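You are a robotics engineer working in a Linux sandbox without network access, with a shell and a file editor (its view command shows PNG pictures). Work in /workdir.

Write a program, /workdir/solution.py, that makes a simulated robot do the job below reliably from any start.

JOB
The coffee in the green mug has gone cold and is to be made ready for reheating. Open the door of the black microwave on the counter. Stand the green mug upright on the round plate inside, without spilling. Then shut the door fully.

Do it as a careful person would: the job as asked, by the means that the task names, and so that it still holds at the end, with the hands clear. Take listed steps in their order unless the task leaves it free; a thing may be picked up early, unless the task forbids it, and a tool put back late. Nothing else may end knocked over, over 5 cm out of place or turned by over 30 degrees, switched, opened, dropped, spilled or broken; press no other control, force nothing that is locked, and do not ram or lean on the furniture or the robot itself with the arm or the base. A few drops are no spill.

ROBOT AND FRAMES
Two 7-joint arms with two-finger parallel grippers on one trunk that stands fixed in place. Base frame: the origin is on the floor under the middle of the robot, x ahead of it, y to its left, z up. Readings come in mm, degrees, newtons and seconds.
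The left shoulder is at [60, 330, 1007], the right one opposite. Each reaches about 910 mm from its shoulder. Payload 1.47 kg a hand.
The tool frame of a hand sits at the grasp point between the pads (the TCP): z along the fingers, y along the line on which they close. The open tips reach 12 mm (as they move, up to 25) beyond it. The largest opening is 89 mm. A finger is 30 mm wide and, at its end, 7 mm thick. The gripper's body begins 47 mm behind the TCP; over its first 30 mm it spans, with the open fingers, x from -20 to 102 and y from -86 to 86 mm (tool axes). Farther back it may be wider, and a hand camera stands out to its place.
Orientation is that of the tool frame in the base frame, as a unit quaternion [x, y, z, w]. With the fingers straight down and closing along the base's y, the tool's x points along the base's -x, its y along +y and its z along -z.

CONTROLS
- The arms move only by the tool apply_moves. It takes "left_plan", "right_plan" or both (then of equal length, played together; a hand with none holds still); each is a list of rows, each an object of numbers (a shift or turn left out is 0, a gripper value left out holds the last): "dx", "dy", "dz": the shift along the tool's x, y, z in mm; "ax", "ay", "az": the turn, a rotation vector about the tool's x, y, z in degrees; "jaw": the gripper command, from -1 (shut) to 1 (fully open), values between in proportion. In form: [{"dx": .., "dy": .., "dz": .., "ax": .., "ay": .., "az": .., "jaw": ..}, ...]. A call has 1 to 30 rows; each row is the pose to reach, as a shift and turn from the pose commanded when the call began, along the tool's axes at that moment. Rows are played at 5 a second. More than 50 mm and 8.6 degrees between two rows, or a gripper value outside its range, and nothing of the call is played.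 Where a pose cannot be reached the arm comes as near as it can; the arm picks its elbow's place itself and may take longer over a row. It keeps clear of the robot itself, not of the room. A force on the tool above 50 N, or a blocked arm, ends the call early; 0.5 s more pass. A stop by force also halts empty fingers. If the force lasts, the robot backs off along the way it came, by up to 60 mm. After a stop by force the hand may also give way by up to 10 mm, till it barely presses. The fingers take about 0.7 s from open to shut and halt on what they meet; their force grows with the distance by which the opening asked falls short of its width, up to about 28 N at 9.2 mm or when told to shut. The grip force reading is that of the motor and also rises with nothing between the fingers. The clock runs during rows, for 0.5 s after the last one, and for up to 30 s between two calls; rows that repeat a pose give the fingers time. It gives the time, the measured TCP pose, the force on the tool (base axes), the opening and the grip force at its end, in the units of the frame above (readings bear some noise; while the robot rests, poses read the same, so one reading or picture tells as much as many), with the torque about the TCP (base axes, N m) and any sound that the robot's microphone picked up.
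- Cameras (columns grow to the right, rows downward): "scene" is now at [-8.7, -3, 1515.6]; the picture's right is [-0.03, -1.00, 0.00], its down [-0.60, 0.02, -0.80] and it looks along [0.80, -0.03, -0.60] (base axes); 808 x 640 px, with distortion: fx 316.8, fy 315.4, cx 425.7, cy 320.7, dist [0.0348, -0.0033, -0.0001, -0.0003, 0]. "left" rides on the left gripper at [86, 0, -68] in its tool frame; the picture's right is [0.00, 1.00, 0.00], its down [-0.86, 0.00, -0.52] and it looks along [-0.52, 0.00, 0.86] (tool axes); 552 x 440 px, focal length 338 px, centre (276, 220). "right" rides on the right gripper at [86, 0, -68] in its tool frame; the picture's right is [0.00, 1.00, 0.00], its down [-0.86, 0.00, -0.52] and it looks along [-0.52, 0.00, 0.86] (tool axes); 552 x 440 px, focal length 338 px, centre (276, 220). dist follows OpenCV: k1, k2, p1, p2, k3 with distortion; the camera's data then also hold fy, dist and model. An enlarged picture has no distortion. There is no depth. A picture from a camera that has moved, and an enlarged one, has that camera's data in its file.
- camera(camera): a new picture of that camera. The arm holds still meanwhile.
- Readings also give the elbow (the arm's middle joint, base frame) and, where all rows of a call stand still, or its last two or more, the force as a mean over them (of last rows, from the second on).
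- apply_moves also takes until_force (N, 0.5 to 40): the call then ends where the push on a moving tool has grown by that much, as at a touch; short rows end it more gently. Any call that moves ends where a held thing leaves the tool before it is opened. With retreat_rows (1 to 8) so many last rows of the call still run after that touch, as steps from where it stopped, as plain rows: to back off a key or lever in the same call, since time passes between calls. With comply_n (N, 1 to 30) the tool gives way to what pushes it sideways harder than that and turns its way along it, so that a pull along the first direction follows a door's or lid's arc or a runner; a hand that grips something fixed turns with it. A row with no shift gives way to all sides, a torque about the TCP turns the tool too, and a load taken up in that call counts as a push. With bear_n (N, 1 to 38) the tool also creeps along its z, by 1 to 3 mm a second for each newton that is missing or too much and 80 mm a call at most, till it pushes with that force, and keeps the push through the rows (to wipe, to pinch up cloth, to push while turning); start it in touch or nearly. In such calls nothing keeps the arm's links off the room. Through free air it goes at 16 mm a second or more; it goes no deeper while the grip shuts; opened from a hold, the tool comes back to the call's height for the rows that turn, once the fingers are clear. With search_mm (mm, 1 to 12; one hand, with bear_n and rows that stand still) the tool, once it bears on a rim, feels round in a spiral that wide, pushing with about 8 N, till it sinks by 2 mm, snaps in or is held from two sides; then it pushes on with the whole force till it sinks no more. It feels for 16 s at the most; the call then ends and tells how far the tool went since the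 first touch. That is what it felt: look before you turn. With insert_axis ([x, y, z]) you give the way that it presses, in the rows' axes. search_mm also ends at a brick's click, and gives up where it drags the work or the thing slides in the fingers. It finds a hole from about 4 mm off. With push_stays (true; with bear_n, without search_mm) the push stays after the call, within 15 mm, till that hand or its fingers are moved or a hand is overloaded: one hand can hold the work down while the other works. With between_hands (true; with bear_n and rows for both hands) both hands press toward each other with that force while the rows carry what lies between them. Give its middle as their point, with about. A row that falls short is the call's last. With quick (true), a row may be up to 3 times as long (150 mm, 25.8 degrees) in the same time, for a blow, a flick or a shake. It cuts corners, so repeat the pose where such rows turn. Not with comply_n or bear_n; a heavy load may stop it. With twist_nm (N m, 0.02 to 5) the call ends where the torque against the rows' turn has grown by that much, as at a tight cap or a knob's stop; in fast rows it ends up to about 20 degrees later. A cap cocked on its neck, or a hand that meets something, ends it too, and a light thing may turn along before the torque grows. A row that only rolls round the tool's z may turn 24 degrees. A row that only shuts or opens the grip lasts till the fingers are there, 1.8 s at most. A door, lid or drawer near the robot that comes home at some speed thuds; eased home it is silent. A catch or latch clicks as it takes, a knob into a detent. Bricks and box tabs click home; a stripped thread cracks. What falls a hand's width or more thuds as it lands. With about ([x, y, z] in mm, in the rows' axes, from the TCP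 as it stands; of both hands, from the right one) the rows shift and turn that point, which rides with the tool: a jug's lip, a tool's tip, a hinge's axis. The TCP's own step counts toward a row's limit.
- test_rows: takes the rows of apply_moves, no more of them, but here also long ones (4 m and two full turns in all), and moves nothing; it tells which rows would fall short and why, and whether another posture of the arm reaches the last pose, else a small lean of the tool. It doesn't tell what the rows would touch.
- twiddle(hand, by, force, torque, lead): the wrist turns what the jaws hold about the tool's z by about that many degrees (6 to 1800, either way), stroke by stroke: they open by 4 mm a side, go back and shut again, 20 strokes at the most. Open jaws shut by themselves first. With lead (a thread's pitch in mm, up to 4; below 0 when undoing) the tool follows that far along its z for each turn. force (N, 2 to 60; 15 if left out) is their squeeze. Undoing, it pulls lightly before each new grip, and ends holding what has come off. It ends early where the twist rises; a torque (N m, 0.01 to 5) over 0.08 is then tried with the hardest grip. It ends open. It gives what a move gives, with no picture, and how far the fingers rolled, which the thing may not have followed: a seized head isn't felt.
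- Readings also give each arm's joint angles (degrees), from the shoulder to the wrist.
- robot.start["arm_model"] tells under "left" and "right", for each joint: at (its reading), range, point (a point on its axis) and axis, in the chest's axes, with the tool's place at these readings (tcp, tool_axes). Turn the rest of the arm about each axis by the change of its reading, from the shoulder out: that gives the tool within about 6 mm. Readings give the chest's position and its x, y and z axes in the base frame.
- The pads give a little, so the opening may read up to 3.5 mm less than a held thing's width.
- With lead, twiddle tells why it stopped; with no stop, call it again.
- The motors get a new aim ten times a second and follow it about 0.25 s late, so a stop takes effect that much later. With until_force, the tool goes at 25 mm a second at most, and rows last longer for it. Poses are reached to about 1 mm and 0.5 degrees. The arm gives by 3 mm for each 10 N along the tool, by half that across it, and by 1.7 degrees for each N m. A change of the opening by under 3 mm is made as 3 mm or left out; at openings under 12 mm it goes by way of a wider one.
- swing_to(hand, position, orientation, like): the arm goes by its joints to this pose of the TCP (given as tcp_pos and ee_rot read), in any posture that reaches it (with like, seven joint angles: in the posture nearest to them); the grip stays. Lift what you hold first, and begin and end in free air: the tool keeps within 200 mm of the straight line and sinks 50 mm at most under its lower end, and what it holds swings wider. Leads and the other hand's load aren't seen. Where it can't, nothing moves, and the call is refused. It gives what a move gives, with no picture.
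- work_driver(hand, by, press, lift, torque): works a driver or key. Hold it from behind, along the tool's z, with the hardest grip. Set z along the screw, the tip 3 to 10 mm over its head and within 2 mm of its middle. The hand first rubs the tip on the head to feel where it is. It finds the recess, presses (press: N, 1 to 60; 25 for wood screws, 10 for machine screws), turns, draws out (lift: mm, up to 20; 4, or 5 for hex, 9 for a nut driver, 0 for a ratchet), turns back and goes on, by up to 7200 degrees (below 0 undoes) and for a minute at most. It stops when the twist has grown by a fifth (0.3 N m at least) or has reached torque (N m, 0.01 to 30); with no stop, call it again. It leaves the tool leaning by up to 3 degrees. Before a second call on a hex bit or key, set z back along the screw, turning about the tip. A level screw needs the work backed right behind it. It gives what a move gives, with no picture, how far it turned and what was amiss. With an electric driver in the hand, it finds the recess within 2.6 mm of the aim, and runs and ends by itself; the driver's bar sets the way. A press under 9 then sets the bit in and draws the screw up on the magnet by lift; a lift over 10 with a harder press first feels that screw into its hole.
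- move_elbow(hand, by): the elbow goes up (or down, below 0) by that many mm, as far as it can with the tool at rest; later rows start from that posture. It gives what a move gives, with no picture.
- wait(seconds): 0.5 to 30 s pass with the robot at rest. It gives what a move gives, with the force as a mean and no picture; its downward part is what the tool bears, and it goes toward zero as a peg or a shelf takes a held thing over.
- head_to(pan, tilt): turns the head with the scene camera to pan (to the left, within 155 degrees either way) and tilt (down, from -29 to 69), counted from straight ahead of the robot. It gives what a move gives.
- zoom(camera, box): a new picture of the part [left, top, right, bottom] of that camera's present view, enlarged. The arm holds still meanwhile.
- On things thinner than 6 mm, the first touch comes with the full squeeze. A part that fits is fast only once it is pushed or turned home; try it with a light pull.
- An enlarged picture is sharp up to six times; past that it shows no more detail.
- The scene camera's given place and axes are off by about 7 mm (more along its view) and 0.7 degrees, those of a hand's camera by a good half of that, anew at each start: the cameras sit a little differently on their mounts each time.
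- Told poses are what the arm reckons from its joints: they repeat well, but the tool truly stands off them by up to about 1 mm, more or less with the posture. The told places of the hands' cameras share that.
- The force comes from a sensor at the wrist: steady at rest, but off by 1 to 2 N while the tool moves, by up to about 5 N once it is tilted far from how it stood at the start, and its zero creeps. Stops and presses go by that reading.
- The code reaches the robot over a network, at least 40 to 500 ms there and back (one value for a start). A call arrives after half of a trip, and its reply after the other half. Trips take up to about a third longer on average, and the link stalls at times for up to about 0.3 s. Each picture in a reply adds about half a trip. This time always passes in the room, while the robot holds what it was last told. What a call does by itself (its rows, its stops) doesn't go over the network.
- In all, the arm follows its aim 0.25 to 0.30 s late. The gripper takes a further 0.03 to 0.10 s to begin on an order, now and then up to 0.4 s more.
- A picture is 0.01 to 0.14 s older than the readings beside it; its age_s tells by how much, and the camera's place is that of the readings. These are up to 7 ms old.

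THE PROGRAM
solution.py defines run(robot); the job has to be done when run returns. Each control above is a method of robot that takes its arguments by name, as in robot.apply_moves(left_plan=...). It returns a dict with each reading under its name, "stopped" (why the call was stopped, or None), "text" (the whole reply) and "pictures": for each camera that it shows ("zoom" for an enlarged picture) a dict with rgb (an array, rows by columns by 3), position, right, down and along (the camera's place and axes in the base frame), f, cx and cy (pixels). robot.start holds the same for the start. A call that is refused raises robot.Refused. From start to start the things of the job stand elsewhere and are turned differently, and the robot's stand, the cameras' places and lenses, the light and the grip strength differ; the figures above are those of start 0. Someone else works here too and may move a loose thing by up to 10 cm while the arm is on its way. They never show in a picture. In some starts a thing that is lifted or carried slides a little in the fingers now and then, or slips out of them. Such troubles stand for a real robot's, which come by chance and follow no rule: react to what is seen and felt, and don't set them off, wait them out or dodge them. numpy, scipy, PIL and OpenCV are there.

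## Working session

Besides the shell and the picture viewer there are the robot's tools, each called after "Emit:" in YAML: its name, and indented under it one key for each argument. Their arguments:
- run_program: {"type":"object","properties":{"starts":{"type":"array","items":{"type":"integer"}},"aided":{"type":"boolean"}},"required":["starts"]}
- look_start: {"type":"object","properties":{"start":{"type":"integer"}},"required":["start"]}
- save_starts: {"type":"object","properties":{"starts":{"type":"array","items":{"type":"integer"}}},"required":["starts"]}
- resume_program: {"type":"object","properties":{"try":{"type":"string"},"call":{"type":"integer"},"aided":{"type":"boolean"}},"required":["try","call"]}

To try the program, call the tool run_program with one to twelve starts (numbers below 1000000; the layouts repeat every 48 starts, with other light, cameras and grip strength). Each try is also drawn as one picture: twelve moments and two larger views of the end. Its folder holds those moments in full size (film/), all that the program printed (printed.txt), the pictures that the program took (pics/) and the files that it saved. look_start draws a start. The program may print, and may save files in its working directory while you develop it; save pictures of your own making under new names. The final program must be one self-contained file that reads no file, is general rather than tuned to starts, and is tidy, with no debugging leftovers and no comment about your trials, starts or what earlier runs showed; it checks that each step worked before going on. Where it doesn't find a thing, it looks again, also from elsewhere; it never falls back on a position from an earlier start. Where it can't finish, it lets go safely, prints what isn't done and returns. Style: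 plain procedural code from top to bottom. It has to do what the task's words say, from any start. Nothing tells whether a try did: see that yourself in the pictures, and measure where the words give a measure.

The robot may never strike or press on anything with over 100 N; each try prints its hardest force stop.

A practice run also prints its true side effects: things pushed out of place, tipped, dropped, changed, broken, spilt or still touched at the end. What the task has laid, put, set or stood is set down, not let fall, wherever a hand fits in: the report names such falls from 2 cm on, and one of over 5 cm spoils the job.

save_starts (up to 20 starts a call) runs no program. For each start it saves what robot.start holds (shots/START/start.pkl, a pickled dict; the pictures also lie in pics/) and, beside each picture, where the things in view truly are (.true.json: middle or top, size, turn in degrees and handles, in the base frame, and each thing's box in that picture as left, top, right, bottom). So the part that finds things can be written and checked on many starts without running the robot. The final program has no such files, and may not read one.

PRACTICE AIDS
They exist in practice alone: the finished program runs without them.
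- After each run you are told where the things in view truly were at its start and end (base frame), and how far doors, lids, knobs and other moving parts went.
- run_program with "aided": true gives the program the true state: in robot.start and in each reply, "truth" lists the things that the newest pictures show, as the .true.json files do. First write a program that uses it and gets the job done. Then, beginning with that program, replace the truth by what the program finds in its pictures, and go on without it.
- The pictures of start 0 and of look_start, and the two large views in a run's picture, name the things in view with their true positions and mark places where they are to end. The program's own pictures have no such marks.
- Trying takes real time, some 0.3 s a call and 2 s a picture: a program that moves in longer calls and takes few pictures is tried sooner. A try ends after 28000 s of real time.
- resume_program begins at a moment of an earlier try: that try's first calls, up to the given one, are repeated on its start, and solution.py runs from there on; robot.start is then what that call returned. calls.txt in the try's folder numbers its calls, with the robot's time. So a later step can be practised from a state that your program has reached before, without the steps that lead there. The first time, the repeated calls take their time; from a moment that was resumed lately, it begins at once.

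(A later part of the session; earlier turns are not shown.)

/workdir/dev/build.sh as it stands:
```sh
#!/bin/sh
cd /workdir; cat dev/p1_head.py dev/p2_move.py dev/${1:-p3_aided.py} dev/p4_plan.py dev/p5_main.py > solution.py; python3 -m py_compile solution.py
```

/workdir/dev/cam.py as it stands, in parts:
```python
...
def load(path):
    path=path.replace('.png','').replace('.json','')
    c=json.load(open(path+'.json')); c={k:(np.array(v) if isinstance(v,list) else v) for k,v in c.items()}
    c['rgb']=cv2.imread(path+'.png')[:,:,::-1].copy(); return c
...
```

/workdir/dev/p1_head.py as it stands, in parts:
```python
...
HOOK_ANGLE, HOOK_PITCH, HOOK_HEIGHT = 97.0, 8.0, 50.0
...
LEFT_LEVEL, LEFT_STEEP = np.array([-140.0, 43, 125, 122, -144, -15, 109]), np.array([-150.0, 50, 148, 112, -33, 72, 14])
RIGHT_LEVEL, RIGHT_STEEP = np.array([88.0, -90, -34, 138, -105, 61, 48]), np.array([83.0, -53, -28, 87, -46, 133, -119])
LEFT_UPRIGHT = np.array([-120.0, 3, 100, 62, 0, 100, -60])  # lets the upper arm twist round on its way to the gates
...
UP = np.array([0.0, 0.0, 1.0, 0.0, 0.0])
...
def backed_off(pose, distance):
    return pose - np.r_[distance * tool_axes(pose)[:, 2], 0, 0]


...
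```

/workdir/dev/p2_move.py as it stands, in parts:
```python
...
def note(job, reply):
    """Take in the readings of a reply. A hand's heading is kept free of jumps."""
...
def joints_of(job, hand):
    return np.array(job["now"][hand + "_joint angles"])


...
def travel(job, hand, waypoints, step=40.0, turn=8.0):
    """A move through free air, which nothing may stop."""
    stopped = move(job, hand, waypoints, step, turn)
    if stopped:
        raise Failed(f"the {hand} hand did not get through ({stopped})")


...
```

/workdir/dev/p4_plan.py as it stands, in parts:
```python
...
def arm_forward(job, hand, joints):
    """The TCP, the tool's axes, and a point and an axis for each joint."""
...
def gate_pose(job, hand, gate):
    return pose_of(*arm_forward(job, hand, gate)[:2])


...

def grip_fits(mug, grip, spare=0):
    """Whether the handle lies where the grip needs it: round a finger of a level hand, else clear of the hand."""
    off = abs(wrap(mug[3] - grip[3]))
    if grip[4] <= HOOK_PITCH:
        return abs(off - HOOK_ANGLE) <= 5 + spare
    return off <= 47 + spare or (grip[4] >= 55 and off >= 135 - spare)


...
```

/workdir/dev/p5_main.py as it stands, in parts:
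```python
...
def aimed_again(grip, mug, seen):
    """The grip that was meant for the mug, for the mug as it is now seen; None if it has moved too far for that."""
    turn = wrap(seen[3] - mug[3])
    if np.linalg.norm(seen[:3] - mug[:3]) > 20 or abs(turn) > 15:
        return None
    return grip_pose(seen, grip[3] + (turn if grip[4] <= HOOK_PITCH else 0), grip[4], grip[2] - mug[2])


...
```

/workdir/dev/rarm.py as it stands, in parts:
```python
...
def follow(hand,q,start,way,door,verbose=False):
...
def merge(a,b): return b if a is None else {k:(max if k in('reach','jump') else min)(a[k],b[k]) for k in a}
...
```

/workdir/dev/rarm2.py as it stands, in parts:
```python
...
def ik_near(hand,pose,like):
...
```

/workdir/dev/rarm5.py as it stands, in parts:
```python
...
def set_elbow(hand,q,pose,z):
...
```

Emit:
run_program:
  starts: [0,4]
  aided: true

```text
start 0: the program ran to its end; ended at 122 s after 78 calls; force stops 0; side effects: none; picture: runs/021_start0/film.png
truly, at the start (base frame, mm): microwave door middle [648.0, -194.0, 1041.0], turned to 0.0 degrees (shut 0.0, open 100.0); mug middle [809.0, 298.0, 947.0], turned -2.0 degrees; microwave power dial middle [620.0, -424.0, 1094.0], turned to 180.0 degrees (shut 0.0, open 180.0); microwave timer dial middle [620.0, -424.0, 997.0], turned to 0.0 degrees (shut 0.0, open 300.0)
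truly, at the end (base frame, mm): microwave door middle [464.0, -48.0, 1041.0], turned to 86.0 degrees (shut 0.0, open 100.0); mug middle [722.0, -75.0, 1217.0], turned 106.0 degrees; microwave plate top [813.0, -203.0, 952.0], turned -90.0 degrees; microwave power dial middle [620.0, -424.0, 1094.0], turned to 180.0 degrees (shut 0.0, open 180.0); microwave timer dial middle [620.0, -424.0, 997.0], turned to 0.0 degrees (shut 0.0, open 300.0)
truly, parts that move: microwave door turns from 0 (shut) to 100 (open) degrees: 0 at the start, 0 to 86 on the way, 86 at the end; microwave power dial turns from 0 (shut) to 180 (open) degrees: 180 at the start, 180 to 180 on the way, 180 at the end; microwave timer dial turns from 0 (shut) to 300 (open) degrees: 0 at the start, 0 to 0 on the way, 0 at the end; coffee machine switch turns from -7 (shut) to 7 (open) degrees: -7 at the start, -7 to -7 on the way, -7 at the end; coffee machine lid turns from 0 (shut) to 100 (open) degrees: -0 at the start, -0 to -0 on the way, -0 at the end; microwave turntable turns from 0 (shut) to 90 (open) degrees: 0 at the start, 0 to 0 on the way, 0 at the end
swing left [-150.   50.  148.  112.  -33.   72.   14.] [-84.9 -41.2  23.4 110.7  45.7  80.1 -43.9]
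plan S [-2. 45.] [969.  82.]
plan L [-15.   8.] [1220.   10.]
fail t 122.2 [331, -436, 1278, 149, 100] F [0.2, 0.0, 0.3] w 88.8 q [85, -54, -27, 87, -47, 134, -117] []
fail t 122.2 [518, 432, 1229, -10, 8] F [-3.7, 1.9, -1.4] w 88.4 q [-104, 103, 131, 140, -103, 52, 30] []
Not done: it found no way there; nothing moved

start 4: the program ran to its end; ended at 194 s after 117 calls; force stops 0; side effects: none; picture: runs/021_start4/film.png
truly, at the start (base frame, mm): microwave door middle [548.0, -44.0, 1041.0], turned to 0.0 degrees (shut 0.0, open 100.0); mug middle [674.0, 430.0, 947.0], turned 1.0 degrees; microwave power dial middle [520.0, -274.0, 1094.0], turned to 180.0 degrees (shut 0.0, open 180.0); microwave timer dial middle [520.0, -274.0, 997.0], turned to 0.0 degrees (shut 0.0, open 300.0)
truly, at the end (base frame, mm): microwave door middle [364.0, 101.0, 1041.0], turned to 85.8 degrees (shut 0.0, open 100.0); mug middle [634.0, 21.0, 1217.0], turned -82.0 degrees; microwave plate top [713.0, -53.0, 952.0], turned -90.0 degrees; microwave power dial middle [520.0, -274.0, 1094.0], turned to 180.0 degrees (shut 0.0, open 180.0); microwave timer dial middle [520.0, -274.0, 997.0], turned to 0.0 degrees (shut 0.0, open 300.0); coffee machine switch middle [815.0, 492.0, 918.0], turned to -7.0 degrees (shut -7.0, open 7.0); coffee machine lid middle [938.0, 550.0, 1206.0], turned to -0.0 degrees (shut 0.0, open 100.0); coffee jug middle [872.0, 550.0, 1006.0], turned 180.0 degrees
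truly, parts that move: microwave door turns from 0 (shut) to 100 (open) degrees: 0 at the start, 0 to 85.8 on the way, 85.8 at the end; microwave power dial turns from 0 (shut) to 180 (open) degrees: 180 at the start, 180 to 180 on the way, 180 at the end; microwave timer dial turns from 0 (shut) to 300 (open) degrees: 0 at the start, 0 to 0 on the way, 0 at the end; coffee machine switch turns from -7 (shut) to 7 (open) degrees: -7 at the start, -7 to -7 on the way, -7 at the end; coffee machine lid turns from 0 (shut) to 100 (open) degrees: -0 at the start, -0 to -0 on the way, -0 at the end; microwave turntable turns from 0 (shut) to 90 (open) degrees: 0 at the start, 0 to 0 on the way, 0 at the end
swing left [-150.   50.  148.  112.  -33.   72.   14.] [-84.3 -41.1  23.3 110.8  45.3  79.9 -43.5]
plan S [ 1. 45.] [969. -62.]
sag left 8
plan L [35.  8.] [1220.   15.]
swing left [-140.   43.  125.  122. -144.  -15.  109.] [-141.5   42.7  123.8  124.6 -132.3  -15.    96.5]
grip t 74.8 [570, 330, 950, 35, 8] F [-2.7, 1.1, 1.1] w 77.8 q [-117, -3, 136, 145, -116, 63, 152] []
plan L [35.  8.] [1220.   15.]
swing left [-140.   43.  125.  122. -144.  -15.  109.] [-141.1   42.4  123.7  123.7 -133.9  -15.6   98. ]
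grip t 95.3 [570, 330, 950, 35, 8] F [-2.7, 0.3, 0.4] w 77.8 q [-116, -3, 135, 145, -116, 62, 152] []
plan L [35.  8.] [1220.   15.]
swing left [-140.   43.  125.  122. -144.  -15.  109.] [-140.6   42.8  124.2  123.1 -138.1  -15.2  102.4]
grip t 115.4 [570, 331, 951, 35, 8] F [-3.0, 0.4, 0.4] w 78.1 q [-116, -3, 135, 145, -117, 62, 152] []
plan L [35.  8.] [1220.   15.]
swing left [-140.   43.  125.  122. -144.  -15.  109.] [-141.2   42.3  124.3  123.  -137.4  -15.6  102.1]
fail t 194.0 [331, -436, 1277, 149, 100] F [0.2, -0.4, -0.3] w 88.9 q [91, -56, -26, 86, -50, 138, -114] []
fail t 194.0 [518, 432, 1229, -10, 8] F [-3.3, 1.4, -1.3] w 88.9 q [-114, 90, 126, 139, -98, 37, 34] []
Not done: it found no way there; nothing moved
```

```bash
cd /workdir; cut -c1-260 runs/021_start0/calls.txt | head -24; echo ...; tail -5 runs/021_start0/calls.txt | cut -c1-400; python3 - <<'EOF'
import pickle,numpy as np
for l in pickle.load(open('runs/021_start0/log.pkl','rb'))[:8]:
    print(l['tag'],l['now']['t'],l['now']['left_joint angles'],np.round(l['pose']['left']))
print()
for l in pickle.load(open('runs/021_start4/log.pkl','rb')):
    m=l['truth'].get('mug')
    if 60<l['now']['t']<80: print(l['tag'],l['now']['t'],np.round(l['pose']['left']),m and (m['centre'],m['yaw'],m['tilt']))
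EOF
```

```text
1 0.8 s apply_moves
2 2.0 s apply_moves
3 3.3 s swing_to
4 4.1 s apply_moves
5 5.8 s apply_moves
6 9.9 s swing_to
7 12.1 s swing_to
8 13.2 s head_to
9 13.3 s camera
10 13.4 s zoom
11 13.5 s camera
12 13.5 s camera
13 16.0 s apply_moves
14 16.0 s camera
15 18.4 s apply_moves
16 18.5 s camera
17 18.6 s zoom
18 23.5 s swing_to
19 26.1 s apply_moves
20 26.1 s camera
21 27.9 s apply_moves
22 28.0 s camera
23 30.4 s apply_moves
24 30.4 s camera
...
73 116.0 s apply_moves
74 117.8 s apply_moves
75 117.9 s camera
76 121.1 s apply_moves
77 122.2 s apply_moves
survey 13.2 [-85.0, -41.1, 23.5, 110.6, 45.6, 80.2, -43.8] [ 411.  529. 1277.   15.   50.]
oven_zoom 13.2 [-85.0, -41.1, 23.5, 110.6, 45.6, 80.2, -43.8] [ 411.  529. 1277.   15.   50.]
calib 13.2 [-85.0, -41.1, 23.5, 110.6, 45.6, 80.2, -43.8] [ 411.  529. 1277.   15.   50.]
calib 13.2 [-85.0, -41.1, 23.5, 110.6, 45.6, 80.2, -43.8] [ 411.  529. 1277.   15.   50.]
oven 16.0 [-50.8, -44.9, 28.7, 129.9, 94.0, 75.0, -84.7] [ 503.  207. 1270.  -45.   15.]
spot 18.4 [-84.2, -41.3, 23.9, 110.8, 44.1, 78.7, -44.2] [ 412.  530. 1277.   15.   50.]
mug_zoom 18.4 [-84.2, -41.3, 23.9, 110.8, 44.1, 78.7, -44.2] [ 412.  530. 1277.   15.   50.]
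mug 26.1 [-127.0, -8.1, 126.4, 98.2, 11.9, 32.4, -7.2] [ 716.  302. 1169.   -2.   45.]

mug 64.8 [ 487.  274. 1014.   35.    8.] ([581.0, 314.0, 947.0], -62.0, 0)
mug 66.4 [490. 273. 964.  35.   8.] ([581.0, 314.0, 947.0], -62.0, 0)
mug 69.4 [526. 298. 957.  35.   8.] ([581.0, 314.0, 947.0], -62.0, 0)
mug 74.8 [570. 330. 950.  35.   8.] ([581.0, 315.0, 948.0], -62.0, 0)
```

```bash
cd /workdir; python3 - <<'EOF'
s=open('dev/p4_plan.py').read()
s=s.replace('''def grip_fits(''','''def is_hook(grip):
    return grip[4] < HOOK_PITCH + 5


def grip_fits(''').replace("    if grip[4] <= HOOK_PITCH:\n","    if is_hook(grip):\n")
open('dev/p4_plan.py','w').write(s)
s=open('dev/p5_main.py').read()
s=s.replace("(turn if grip[4] <= HOOK_PITCH else 0)","(turn if is_hook(grip) else 0)")
open('dev/p5_main.py','w').write(s)
EOF
cat > dev/e6.py <<'EOF'
def sw(job,hand,gate,tag):
    tcp, axes, _, _ = arm_forward(job, hand, gate); t=job['now']['t']
    try: r=note(job, job["robot"].swing_to(hand=hand, position=tcp.tolist(), orientation=Rotation.from_matrix(axes).as_quat().tolist(), like=gate.tolist()))
    except job['robot'].Refused as e: print(tag,'REFUSED',str(e)[:100]); return
    extra=[l[:150] for l in r['text'].split('\n') if not l.startswith(('t:','left_','right_','chest','head'))]
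    print(tag,round(r['t']-t,1),np.round(joints_of(job,hand)-gate).astype(int).tolist(),extra)
def run(robot):
    job = {"robot": robot, "now": {}, "pose": {}}
    note(job, robot.start)
    for hand, side in (("right", -1), ("left", 1)):
        pose = job["pose"][hand]
        travel(job, hand, [np.r_[310, side * max(280, side * pose[1]), 1290, pose[3:]]])
    sw(job,'right',RIGHT_STEEP,'RS'); sw(job,'right',RIGHT_LEVEL,'RL'); sw(job,'right',RIGHT_STEEP,'RS')
    for k in (1,2,3,4,3,2,1,0): sw(job,'right',RIGHT_STEEP+(RIGHT_LEVEL-RIGHT_STEEP)*k/4,f'R{k}')
    for g in ([76,-82,-36,137,-100,48,50],[94,-83,-34,141,-112,65,61],[109,-57,-49,132,-124,60,85]):
        sw(job,'right',np.array(g,float),'R'+str(g[0])); sw(job,'right',RIGHT_STEEP,'RS')
    sw(job,'left',LEFT_UPRIGHT,'LU'); sw(job,'left',LEFT_STEEP,'LS'); sw(job,'left',LEFT_STEEP,'LS');sw(job,'left',LEFT_LEVEL,'LL'); sw(job,'left',LEFT_STEEP,'LS')
    sw(job,'left',LEFT_UPRIGHT,'LU'); sw(job,'left',(LEFT_UPRIGHT+LEFT_STEEP)/2,'Lh'); sw(job,'left',LEFT_STEEP,'LS')
EOF
cat dev/p1_head.py dev/p2_move.py dev/p3_aided.py dev/p4_plan.py dev/e6.py > solution.py
```

```text
(no output)
```

Emit:
run_program:
  starts: [0]
  aided: true

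```text
start 0: the program ran to its end; ended at 56 s after 27 calls; force stops 0; side effects: none; picture: runs/022_start0/film.png
truly, at the start (base frame, mm): microwave door middle [648.0, -194.0, 1041.0], turned to 0.0 degrees (shut 0.0, open 100.0); mug middle [809.0, 298.0, 947.0], turned -2.0 degrees; microwave power dial middle [620.0, -424.0, 1094.0], turned to 180.0 degrees (shut 0.0, open 180.0); microwave timer dial middle [620.0, -424.0, 997.0], turned to 0.0 degrees (shut 0.0, open 300.0)
truly, at the end (base frame, mm): microwave door middle [648.0, -194.0, 1041.0], turned to 0.0 degrees (shut 0.0, open 100.0); mug middle [809.0, 298.0, 947.0], turned -2.0 degrees; microwave power dial middle [620.0, -424.0, 1094.0], turned to 180.0 degrees (shut 0.0, open 180.0); microwave timer dial middle [620.0, -424.0, 997.0], turned to 0.0 degrees (shut 0.0, open 300.0)
truly, parts that move: microwave door turns from 0 (shut) to 100 (open) degrees: 0 at the start, 0 to 0 on the way, 0 at the end; microwave power dial turns from 0 (shut) to 180 (open) degrees: 180 at the start, 180 to 180 on the way, 180 at the end; microwave timer dial turns from 0 (shut) to 300 (open) degrees: 0 at the start, 0 to 0 on the way, 0 at the end; microwave turntable turns from 0 (shut) to 90 (open) degrees: 0 at the start, 0 to 0 on the way, 0 at the end
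RS 1.3 [-3, 1, -1, 0, 1, -1, -2] []
RL REFUSED it found no way there; nothing moved
RS 0.9 [-3, 1, -1, 0, 2, -2, -2] []
R1 1.5 [-4, 2, -1, 0, 3, -3, -2] []
R2 1.6 [-14, 8, -3, 1, 11, -13, -4] []
R3 3.8 [-119, 61, 37, -29, -53, -124, 100] []
R4 1.8 [-68, 51, 13, -22, -57, -78, 102] []
R3 3.8 [-43, 27, -2, 3, 36, -42, -12] []
R2 1.6 [-35, 20, -3, 3, 28, -30, -13] []
R1 1.6 [-4, 2, -1, 0, 3, -3, -2] []
R0 1.6 [-3, 1, 0, 0, 1, -2, -1] []
R76 REFUSED it found no way there; nothing moved
RS 0.9 [-3, 1, 0, 0, 1, -2, -1] []
R94 REFUSED it found no way there; nothing moved
RS 0.8 [-3, 1, 0, 0, 1, -2, -1] []
R109 5.0 [-20, 16, 7, -2, 5, -18, 11] []
RS 4.9 [-3, 1, 0, 1, 1, -2, -2] []
LU 3.9 [7, 2, -4, 0, -3, 0, 2] []
LS 2.3 [66, -91, -125, -1, 78, 8, -58] []
LS 4.0 [-2, -1, 0, 0, 2, -1, -1] []
LL 2.9 [-1, 0, 0, 1, 6, 0, -6] []
LS 3.1 [-2, -1, 0, 0, 2, -1, -2] []
LU 2.3 [5, 3, -1, 0, -4, 0, 2] []
Lh 1.5 [0, 0, 0, 0, 0, 0, 0] []
LS 1.4 [-2, -1, 1, 0, 2, -1, -1] []
```

```bash
cd /workdir; cat > dev/rarm6.py <<'EOF'
import sys
exec(open('dev/rarm5.py').read().split("B,like=RIGHT_LEVEL")[0])
A=gate_pose(job,'right',RIGHT_STEEP); q0=RIGHT_STEEP+[-3,1,-1,0,1,-1,-2]; q0=ik_near('right',A,q0)
for via in eval(sys.argv[1]):
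    via=[np.array(v,float) for v in via]; o=''; tot=None
    job['oven']=np.array([534,28,900,0.]); qv,st=follow('right',q0,A,via,86); print(via,qv,qv is not None and arm_forward(job,'right',qv)[2][3],st and {k:round(v) for k,v in st.items()} if qv is not None else st)
    if qv is None: continue
    ends=[]
    for P in STANDS:
      o+=' '
      for hd in (-5,10,22):
        job['oven']=np.array([*P,900,0.]); g=op(92,-75,320,hd,3); f=backed_off(g,100); hi=op(-45,-190,351,8,3); lo=op(-45,-190,121,8,3)
        q,p=qv,via[-1]; t=None
        for way,z in (([f+40*UP],1185),([f,g,g+30*UP,hi],1185),([(hi+lo)/2,lo],1185),([op(177,-181,121,0,3),op(177,-181,102,0,3),op(77,-181,107,0,3),lo],1185),([hi]+via[::-1]+[A],None)):
            q,st=follow('right',q,p,way,86); p=way[-1]
            if q is None: break
            t=merge(t,st)
            if z: q=set_elbow('right',q,p,z)
        o+='-' if q is None else str(min(9,int(t['lim']/2)))
        if q is not None: tot=merge(tot,t); ends.append(q)
    print('  ',o,tot and {k:round(v) for k,v in tot.items()},ends and (np.min(ends,0),np.max(ends,0)),flush=True)
EOF
export OMP_NUM_THREADS=1; (timeout 570 python3 dev/rarm6.py "[[(420,-330,1300,10,60),(520,-280,1300,0,3)],[(420,-330,1300,-10,50),(520,-300,1290,-10,3)],[(520,-280,1300,0,3)]]" > /tmp/a.txt 2>&1 & timeout 570 python3 dev/rarm6.py "[[(450,-300,1290,20,45)],[(430,-300,1300,30,60),(520,-220,1300,10,10)],[(480,-260,1300,10,35)]]" > /tmp/b.txt 2>&1; wait); cut -c1-330 /tmp/a.txt /tmp/b.txt
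```

```text
[array([ 420., -330., 1300.,   10.,   60.]), array([ 520., -280., 1300.,    0.,    3.])] [-23. -39.  12. 140. -55. -17.  61.] [ -70. -264. 1267.] {'q2': 33, 'lim': 41, 'gap': 222, 'hand': 114, 'reach': 586, 'jump': 28, 'trunk': 272, 'head': 124, 'near': 343}
    --- 999 666 999 888 999 999 999 9-9 999 {'q2': 10, 'lim': 14, 'gap': -31, 'hand': 3, 'reach': 604, 'jump': 29, 'trunk': 55, 'head': -88, 'near': 206} (array([  22.,  -51.,  -30.,   88.,  -43.,  110., -152.]), array([  78.,  -33.,  -20.,   92.,  -17.,  130., -122.]))
[array([ 420., -330., 1300.,  -10.,   50.]), array([ 520., -300., 1290.,  -10.,    3.])] None False [ 520. -300. 1290.  -10.    3.]
[array([ 520., -280., 1300.,    0.,    3.])] [-10. -39.  15. 146.   5. -15.   5.] [ -80. -292. 1267.] {'q2': 35, 'lim': 35, 'gap': 194, 'hand': 111, 'reach': 604, 'jump': 14, 'trunk': 260, 'head': 151, 'near': 314}
    --- 99- 666 999 888 999 999 999 9-9 999 {'q2': 4, 'lim': 14, 'gap': -37, 'hand': 3, 'reach': 607, 'jump': 29, 'trunk': 55, 'head': -88, 'near': 206} (array([  74.,  -58.,  -29.,   85.,  -53.,  128., -125.]), array([  97.,  -49.,  -24.,   88.,  -42.,  143., -110.]))
[array([ 450., -300., 1290.,   20.,   45.])] [ 38. -46. -22. 117. -14.  61.  -2.] [ -66. -453. 1247.] {'q2': 34, 'lim': 47, 'gap': 261, 'hand': 123, 'reach': 590, 'jump': 6, 'trunk': 275, 'head': 288, 'near': 442}
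    --- 3-- 666 999 888 999 999 399 5-- --- {'q2': 1, 'lim': 7, 'gap': -28, 'hand': 3, 'reach': 604, 'jump': 28, 'trunk': 55, 'head': -88, 'near': 206} (array([ -70.,  -54.,  -30.,   81.,  -65.,  112., -148.]), array([ 87.,  65., 168.,  92., -21., 162., -94.]))
[array([ 430., -300., 1300.,   30.,   60.]), array([ 520., -220., 1300.,   10.,   10.])] [ 11. -37.  -3. 138. -37.  -2.  35.] [ -70. -359. 1274.] {'q2': 31, 'lim': 43, 'gap': 225, 'hand': 117, 'reach': 589, 'jump': 14, 'trunk': 275, 'head': 212, 'near': 351}
    --- 99- 666 999 888 999 999 999 9-9 999 {'q2': 7, 'lim': 14, 'gap': -32, 'hand': 3, 'reach': 600, 'jump': 25, 'trunk': 55, 'head': -88, 'near': 206} (array([  33.,  -54.,  -30.,   87.,  -48.,  112., -147.]), array([  86.,  -35.,  -24.,   92.,  -22.,  135., -117.]))
[array([ 480., -260., 1300.,   10.,   35.])] [ 29. -42. -12. 124. -19.  43.  13.] [ -73. -416. 1259.] {'q2': 33, 'lim': 46, 'gap': 261, 'hand': 121, 'reach': 594, 'jump': 7, 'trunk': 275, 'head': 255, 'near': 416}
    --- 3-- 666 999 888 999 999 -99 4-9 999 {'q2': 1, 'lim': 8, 'gap': -29, 'hand': 3, 'reach': 606, 'jump': 29, 'trunk': 55, 'head': -88, 'near': 206} (array([ -68.,  -54.,  -30.,   81.,  -63.,  111., -151.]), array([ 85.,  64., 165.,  92., -19., 158., -97.]))
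```

```bash
cd /workdir; cat > dev/rarm6.py <<'EOF'
import sys
exec(open('dev/rarm5.py').read().split("B,like=RIGHT_LEVEL")[0])
A=gate_pose(job,'right',RIGHT_STEEP); q0=RIGHT_STEEP+[-3,1,-1,0,1,-1,-2]; q0=ik_near('right',A,q0)
for via,zv in eval(sys.argv[1]):
    via=np.array(via,float); o=''; tot=None
    job['oven']=np.array([534,28,900,0.]); qa,st=follow('right',q0,A,[via],86); qv=set_elbow('right',qa,via,zv); print(via,qa,arm_forward(job,'right',qa)[2][3],qv,arm_forward(job,'right',qv)[2][3])
    ends=[]
    for P in STANDS:
      o+=' '
      for hd in (-5,10,22):
        job['oven']=np.array([*P,900,0.]); g=op(92,-75,320,hd,3); f=backed_off(g,100); hi=op(-45,-190,351,8,3); lo=op(-45,-190,121,8,3)
        q,p=qv,via; t=None
        for way,z in (([f+40*UP],1185),([f,g,g+30*UP,hi],1185),([(hi+lo)/2,lo],1185),([op(177,-181,121,0,3),op(177,-181,102,0,3),op(77,-181,107,0,3),lo],1185),([hi,via,A],None)):
            q,st=follow('right',q,p,way,86); p=way[-1]
            if q is None: break
            t=merge(t,st)
            if z: q=set_elbow('right',q,p,z)
        o+='-' if q is None else str(min(9,int(t['lim']/2)))
        if q is not None: tot=merge(tot,t); ends.append(q)
    print('  ',o,tot and {k:round(v) for k,v in tot.items()},ends and (np.min(ends,0),np.max(ends,0)),flush=True)
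EOF
export OMP_NUM_THREADS=1; (timeout 500 python3 dev/rarm6.py "[((450,-300,1290,20,45),1130),((450,-300,1290,20,45),1170),((480,-280,1290,15,35),1140)]" > /tmp/a.txt 2>&1 & timeout 500 python3 dev/rarm6.py "[((440,-280,1290,40,55),1150),((440,-280,1290,40,55),1185),((470,-260,1280,30,45),1150)]" > /tmp/b.txt 2>&1; wait); cut -c1-330 /tmp/a.txt /tmp/b.txt
```

```text
[ 450. -300. 1290.   20.   45.] [ 38. -46. -22. 117. -14.  61.  -2.] [ -66. -453. 1247.] [104. -74. -25. 112. -69. 100.  33.] [ 148. -585. 1133.]
    333 333 666 666 355 777 555 277 555 444 {'q2': 6, 'lim': 5, 'gap': 13, 'hand': 3, 'reach': 606, 'jump': 20, 'trunk': 175, 'head': 144, 'near': 217} (array([ 107.,  -66.,  -21.,   79.,  -68.,  149., -105.]), array([129., -61.,  -9.,  83., -58., 167., -90.]))
[ 450. -300. 1290.   20.   45.] [ 38. -46. -22. 117. -14.  61.  -2.] [ -66. -453. 1247.] [ 85. -65. -30. 113. -55.  84.  26.] [  65. -577. 1173.]
    333 -33 666 666 355 777 555 -77 -55 444 {'q2': 0, 'lim': 6, 'gap': 13, 'hand': 3, 'reach': 606, 'jump': 15, 'trunk': 178, 'head': 126, 'near': 217} (array([ 107.,  -66.,  -21.,   79.,  -68.,  149., -105.]), array([129., -61.,  -9.,  83., -58., 167., -90.]))
[ 480. -280. 1290.   15.   35.] [ 32. -44. -18. 126. -15.  42.   4.] [ -76. -433. 1251.] [ 95. -72. -31. 120. -73.  81.  39.] [ 108. -590. 1143.]
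    333 333 666 666 366 777 555 -77 555 444 {'q2': 1, 'lim': 6, 'gap': 13, 'hand': 3, 'reach': 608, 'jump': 21, 'trunk': 178, 'head': 127, 'near': 217} (array([ 107.,  -65.,  -20.,   80.,  -67.,  149., -104.]), array([127., -61., -10.,  83., -58., 166., -91.]))
[ 440. -280. 1290.   40.   55.] [ 53. -40. -30. 104.  -9.  78. -18.] [ -13. -469. 1260.] [111. -70. -28.  99. -58. 107.  16.] [ 177. -563. 1151.]
    333 333 666 666 355 777 555 277 555 444 {'q2': 5, 'lim': 5, 'gap': 13, 'hand': 3, 'reach': 604, 'jump': 22, 'trunk': 175, 'head': 142, 'near': 217} (array([ 106.,  -66.,  -21.,   80.,  -67.,  149., -105.]), array([128., -61.,  -9.,  84., -58., 166., -90.]))
[ 440. -280. 1290.   40.   55.] [ 53. -40. -30. 104.  -9.  78. -18.] [ -13. -469. 1260.] [ 95. -61. -34. 101. -45.  95.   8.] [ 109. -563. 1186.]
    333 -33 666 666 355 777 555 -77 -55 444 {'q2': 0, 'lim': 6, 'gap': 13, 'hand': 3, 'reach': 604, 'jump': 15, 'trunk': 178, 'head': 126, 'near': 217} (array([ 106.,  -66.,  -21.,   80.,  -67.,  149., -105.]), array([128., -61.,  -9.,  84., -58., 166., -90.]))
[ 470. -260. 1280.   30.   45.] [ 46. -42. -26. 116. -11.  58.  -9.] [ -37. -462. 1256.] [100. -70. -33. 111. -61.  87.  24.] [ 132. -580. 1151.]
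    333 333 666 666 366 777 555 -77 555 444 {'q2': 1, 'lim': 6, 'gap': 13, 'hand': 3, 'reach': 604, 'jump': 24, 'trunk': 178, 'head': 127, 'near': 217} (array([ 106.,  -65.,  -21.,   80.,  -67.,  149., -105.]), array([127., -61., -10.,  84., -58., 166., -91.]))
```

```bash
cd /workdir; ls; ls dev; cat dev/build.sh; wc -l dev/p*.py; cat dev/p1_head.py dev/p2_move.py
```

```text
__pycache__
dev
pics
runs
shots
solution.py
start0
base.py
build.sh
cam.py
e1.py
e2.py
e3.py
e4.py
e5.py
e6.py
grid.py
held.py
iktest.py
kin.py
m1.png
mont.py
old
p1_head.py
p2_move.py
p3_aided.py
p4_plan.py
p5_main.py
plan2.py
plantest.py
rarm.py
rarm2.py
rarm3.py
rarm4.py
rarm5.py
rarm6.py
table.py
#!/bin/sh
cd /workdir; cat dev/p1_head.py dev/p2_move.py dev/${1:-p3_aided.py} dev/p4_plan.py dev/p5_main.py > solution.py; python3 -m py_compile solution.py
  136 dev/p1_head.py
   84 dev/p2_move.py
   76 dev/p3_aided.py
  223 dev/p4_plan.py
  276 dev/p5_main.py
   27 dev/plan2.py
   38 dev/plantest.py
  860 total
"""Put the green mug into the microwave and shut the door.

The open door would stand between the mug and the oven, so the left hand first
stands the mug on top of the microwave, handle turned away. The right hand then
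opens the door, takes the mug down onto the plate and shuts the door.

Lengths are in mm, angles in degrees. A hand pose is [x, y, z, heading, pitch],
with the jaws always closing level. The mug's pose is [x, y, z, heading of its
handle] at the middle of its foot. The oven's pose is [x, y, z, heading] at the
point of the counter under the door's hinge; its x points in, its y to the left.
"""
import cv2
import numpy as np
from scipy import ndimage, optimize
from scipy.spatial.transform import Rotation

# The mug.
MUG_RADIUS, MUG_HEIGHT, MUG_REACH = 39.0, 95.0, 77.0

# The microwave, in its own frame.
OVEN_DEPTH, OVEN_WIDTH, OVEN_FOOT, OVEN_TOP = 355.0, 462.0, 13.0, 270.0
DOOR_WIDTH, DOOR_THICKNESS = 345.0, 30.0
BAR_X, BAR_Y, BAR_LOW, BAR_HIGH, BAR_RADIUS = -38.0, -317.0, 55.0, 227.0, 6.5
CAVITY_LEFT, CAVITY_RIGHT, CAVITY_FLOOR, CAVITY_ROOF = -23.0, -339.0, 37.0, 245.0
PLATE, PLATE_RADIUS, PLATE_RIM = np.array([179.0, -181.0, 52.0]), 98.0, 56.0

# The open hand as capsules in tool axes: two ends and a radius.
HAND_CAPSULES = [((86, 0, -82), (98, 0, -88), 19), ((82, 0, -98), (35, 0, -128), 8), ((0, 0, -150), (0, 0, -200), 43)]
for side in (-1, 1):
    HAND_CAPSULES += [((4, 28 * side, -72), (0, 16 * side, -135), 31),
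                      ((0, 58 * side, -42), (0, 78 * side, -73), 13),
                      ((0, 54 * side, -6), (0, 54 * side, -32), 7),
                      ((11, 48 * side, 8), (11, 49 * side, -32), 4.5),
                      ((-11, 48 * side, 8), (-11, 49 * side, -32), 4.5)]

# Balls that cover the mug in its own frame, and a box round the robot's trunk and head.
MUG_BALLS = np.array([[0.0, 0.0, 48.0, MUG_RADIUS], [60.0, 0.0, 55.0, 17.0]])
TRUNK = (-100, -70, 0), (0, 70, 1560)

# The level grip with a finger through the handle: the handle's angle from the fingers, their pitch, their height over the foot.
HOOK_ANGLE, HOOK_PITCH, HOOK_HEIGHT = 97.0, 8.0, 50.0
OVEN_PITCH = 3.0        # a flatter hand, whose camera passes under the cavity's roof

# Where on the oven the mug may change hands: x, y and the hands' heading.
TOP_PLACES = (95, -90, 15), (90, -70, 10), (82, -55, 5), (82, -55, 0)

# Gates: the postures, in free air, from which the arms begin their work with a level or a steep hand.
LEFT_LEVEL, LEFT_STEEP = np.array([-140.0, 43, 125, 122, -144, -15, 109]), np.array([-150.0, 50, 148, 112, -33, 72, 14])
RIGHT_LEVEL, RIGHT_STEEP = np.array([88.0, -90, -34, 138, -105, 61, 48]), np.array([83.0, -53, -28, 87, -46, 133, -119])
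LEFT_UPRIGHT = np.array([-120.0, 3, 100, 62, 0, 100, -60])  # lets the upper arm twist round on its way to the gates
ELBOW_HEIGHT = 1185.0   # keeps the right arm clear of its joints' limits in front of the oven

UP = np.array([0.0, 0.0, 1.0, 0.0, 0.0])
STAND_OFF = 100.0       # from where a hand comes straight at the mug
CARRY_HEIGHT = 30.0     # of the mug's foot over what it crosses
SKIM_HEIGHT = 6.0       # the same while it is held by its wall alone
DOOR_OPEN = 86.0
BAR_GRIP = BAR_HIGH - 22   # the height at which the fingers hold the bar
OVER_DOOR = OVEN_TOP + 38  # the height at which the fingers cross the door
STIFFNESS = 4.5         # of the arm, N per mm across the tool

# The map of the counter, in the oven's frame.
MAP_ORIGIN, MAP_CELL, MAP_SHAPE, CLUTTER_HEIGHT = np.array([-200.0, -100.0]), 5.0, (160, 260), 330.0


class Failed(Exception):
    """A step that could not be done."""


# ---------------------------------------------------------------- geometry

def wrap(angle):
    return (angle + 180.0) % 360.0 - 180.0


def turn_z(angle):
    c, s = np.cos(np.radians(angle)), np.sin(np.radians(angle))
    return np.array([[c, -s, 0.0], [s, c, 0.0], [0.0, 0.0, 1.0]])


def to_base(frame, points):
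    """Points given in the frame of the oven or the mug, in base axes."""
    return np.asarray(points, float) @ turn_z(frame[3]).T + frame[:3]


def to_frame(frame, points):
    return (np.asarray(points, float) - frame[:3]) @ turn_z(frame[3])


def door_frame(oven, angle):
    return oven - [0, 0, 0, angle]


def oven_pose(job, x, y, z, heading, pitch):
    return np.r_[to_base(job["oven"], (x, y, z)), job["oven"][3] + heading, pitch]


def carried(mug, grip, pose):
    """The pose of the mug, taken with that grip, once the hand has gone to the other pose."""
    return np.r_[to_base(pose, to_frame(grip, mug[:3])), mug[3] + pose[3] - grip[3]]


def tool_axes(pose):
    c, s = np.cos(np.radians(pose[4])), np.sin(np.radians(pose[4]))
    return turn_z(pose[3]) @ np.array([[s, 0.0, c], [0.0, -1.0, 0.0], [c, 0.0, -s]])


def pose_of(position, axes):
    heading = np.degrees(np.arctan2(axes[0, 1], -axes[1, 1]))
    return np.r_[position, heading, np.degrees(np.arctan2(-axes[2, 2], axes[:, 2] @ turn_z(heading)[:, 0]))]


def backed_off(pose, distance):
    return pose - np.r_[distance * tool_axes(pose)[:, 2], 0, 0]


def steps(start, waypoints, step, turn):
    """Poses along straight legs, at most so many mm and degrees apart."""
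    poses = []
    for end in waypoints:
        change = end - start
        count = int(np.ceil(max(np.linalg.norm(change[:3]) / step, np.linalg.norm(change[3:]) / turn, 1)))
        poses += [start + change * k / count for k in range(1, count + 1)]
        start = end
    return poses


def capsule_balls(a, b, radius):
    a, b = np.array(a, float), np.array(b, float)
    count = 2 + int(np.linalg.norm(b - a) / max(radius, 12))
    return np.column_stack([np.linspace(a, b, count), np.full(count, radius)])


HAND_BALLS = np.vstack([capsule_balls(*capsule) for capsule in HAND_CAPSULES])


# ---------------------------------------------------------------- moving

def note(job, reply):
    """Take in the readings of a reply. A hand's heading is kept free of jumps."""
    job["now"].update(reply)
    for hand in ("left", "right"):
        pose = pose_of(job["now"][hand + "_tcp_pos"], hand_axes(job, hand))
        before = job["pose"].get(hand, pose)[3]
        pose[3] = before + wrap(pose[3] - before)
        job["pose"][hand] = pose
    return reply


def joints_of(job, hand):
    return np.array(job["now"][hand + "_joint angles"])


def hand_axes(job, hand):
    return Rotation.from_quat(job["now"][hand + "_ee_rot"]).as_matrix()


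def force(job, hand):
    return np.array(job["now"][hand + "_ft_force"])


def plan_of(job, hand, poses):
    """The rows that lead the hand from where it is through the poses."""
    axes, rows = hand_axes(job, hand), []
    for pose in poses:
        shift = axes.T @ (pose[:3] - job["pose"][hand][:3])
        spin = Rotation.from_matrix(axes.T @ tool_axes(pose)).as_rotvec(degrees=True)
        rows.append(dict(zip(("dx", "dy", "dz", "ax", "ay", "az"), np.r_[shift, spin].tolist())))
    return {hand + "_plan": rows}


def move(job, hand, waypoints, step=40.0, turn=8.0, **options):
    """Move along straight legs. Returns why the move was stopped, or None."""
    poses = steps(job["pose"][hand], waypoints, step, turn)
    while poses:
        batch = []
        while poses and len(batch) < 30 and abs(poses[0][3] - job["pose"][hand][3]) < 160:
            batch.append(poses.pop(0))
        reply = note(job, job["robot"].apply_moves(**plan_of(job, hand, batch), **options))
        if reply["stopped"]:
            return reply["stopped"]
        miss = job["pose"][hand] - batch[-1]
        if np.linalg.norm(miss[:3]) > 15 or np.abs(miss[3:]).max() > 5:
            return "the arm fell short"
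    return None


def travel(job, hand, waypoints, step=40.0, turn=8.0):
    """A move through free air, which nothing may stop."""
    stopped = move(job, hand, waypoints, step, turn)
    if stopped:
        raise Failed(f"the {hand} hand did not get through ({stopped})")


def set_jaws(job, hand, command):
    """Open or shut the fingers. Returns their opening."""
    note(job, job["robot"].apply_moves(**{hand + "_plan": [{"jaw": command}]}))
    return job["now"][hand + "_grip_width"]


def swing(job, hand, gate):
    """From one pose in free air, bring the arm into the posture of a gate."""
    if np.abs(joints_of(job, hand) - gate).max() < 3:
        return
    tcp, axes, _, _ = arm_forward(job, hand, gate)
    orientation = Rotation.from_matrix(axes).as_quat()
    reply = note(job, job["robot"].swing_to(hand=hand, position=tcp.tolist(), orientation=orientation.tolist(), like=gate.tolist()))
    job["pose"][hand][3] = wrap(job["pose"][hand][3])
    if np.abs(joints_of(job, hand) - gate).max() > 6: print("swing", hand, gate, joints_of(job, hand))
    if reply["stopped"]:
        raise Failed(f"the {hand} arm did not reach its posture ({reply['stopped']})")


def settle_elbow(job):
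    """With the right hand at rest, put its elbow back to the height that suits work in the oven."""
    by = ELBOW_HEIGHT - job["now"]["right_elbow"][2]
    if abs(by) > 15:
        note(job, job["robot"].move_elbow(hand="right", by=by))
```

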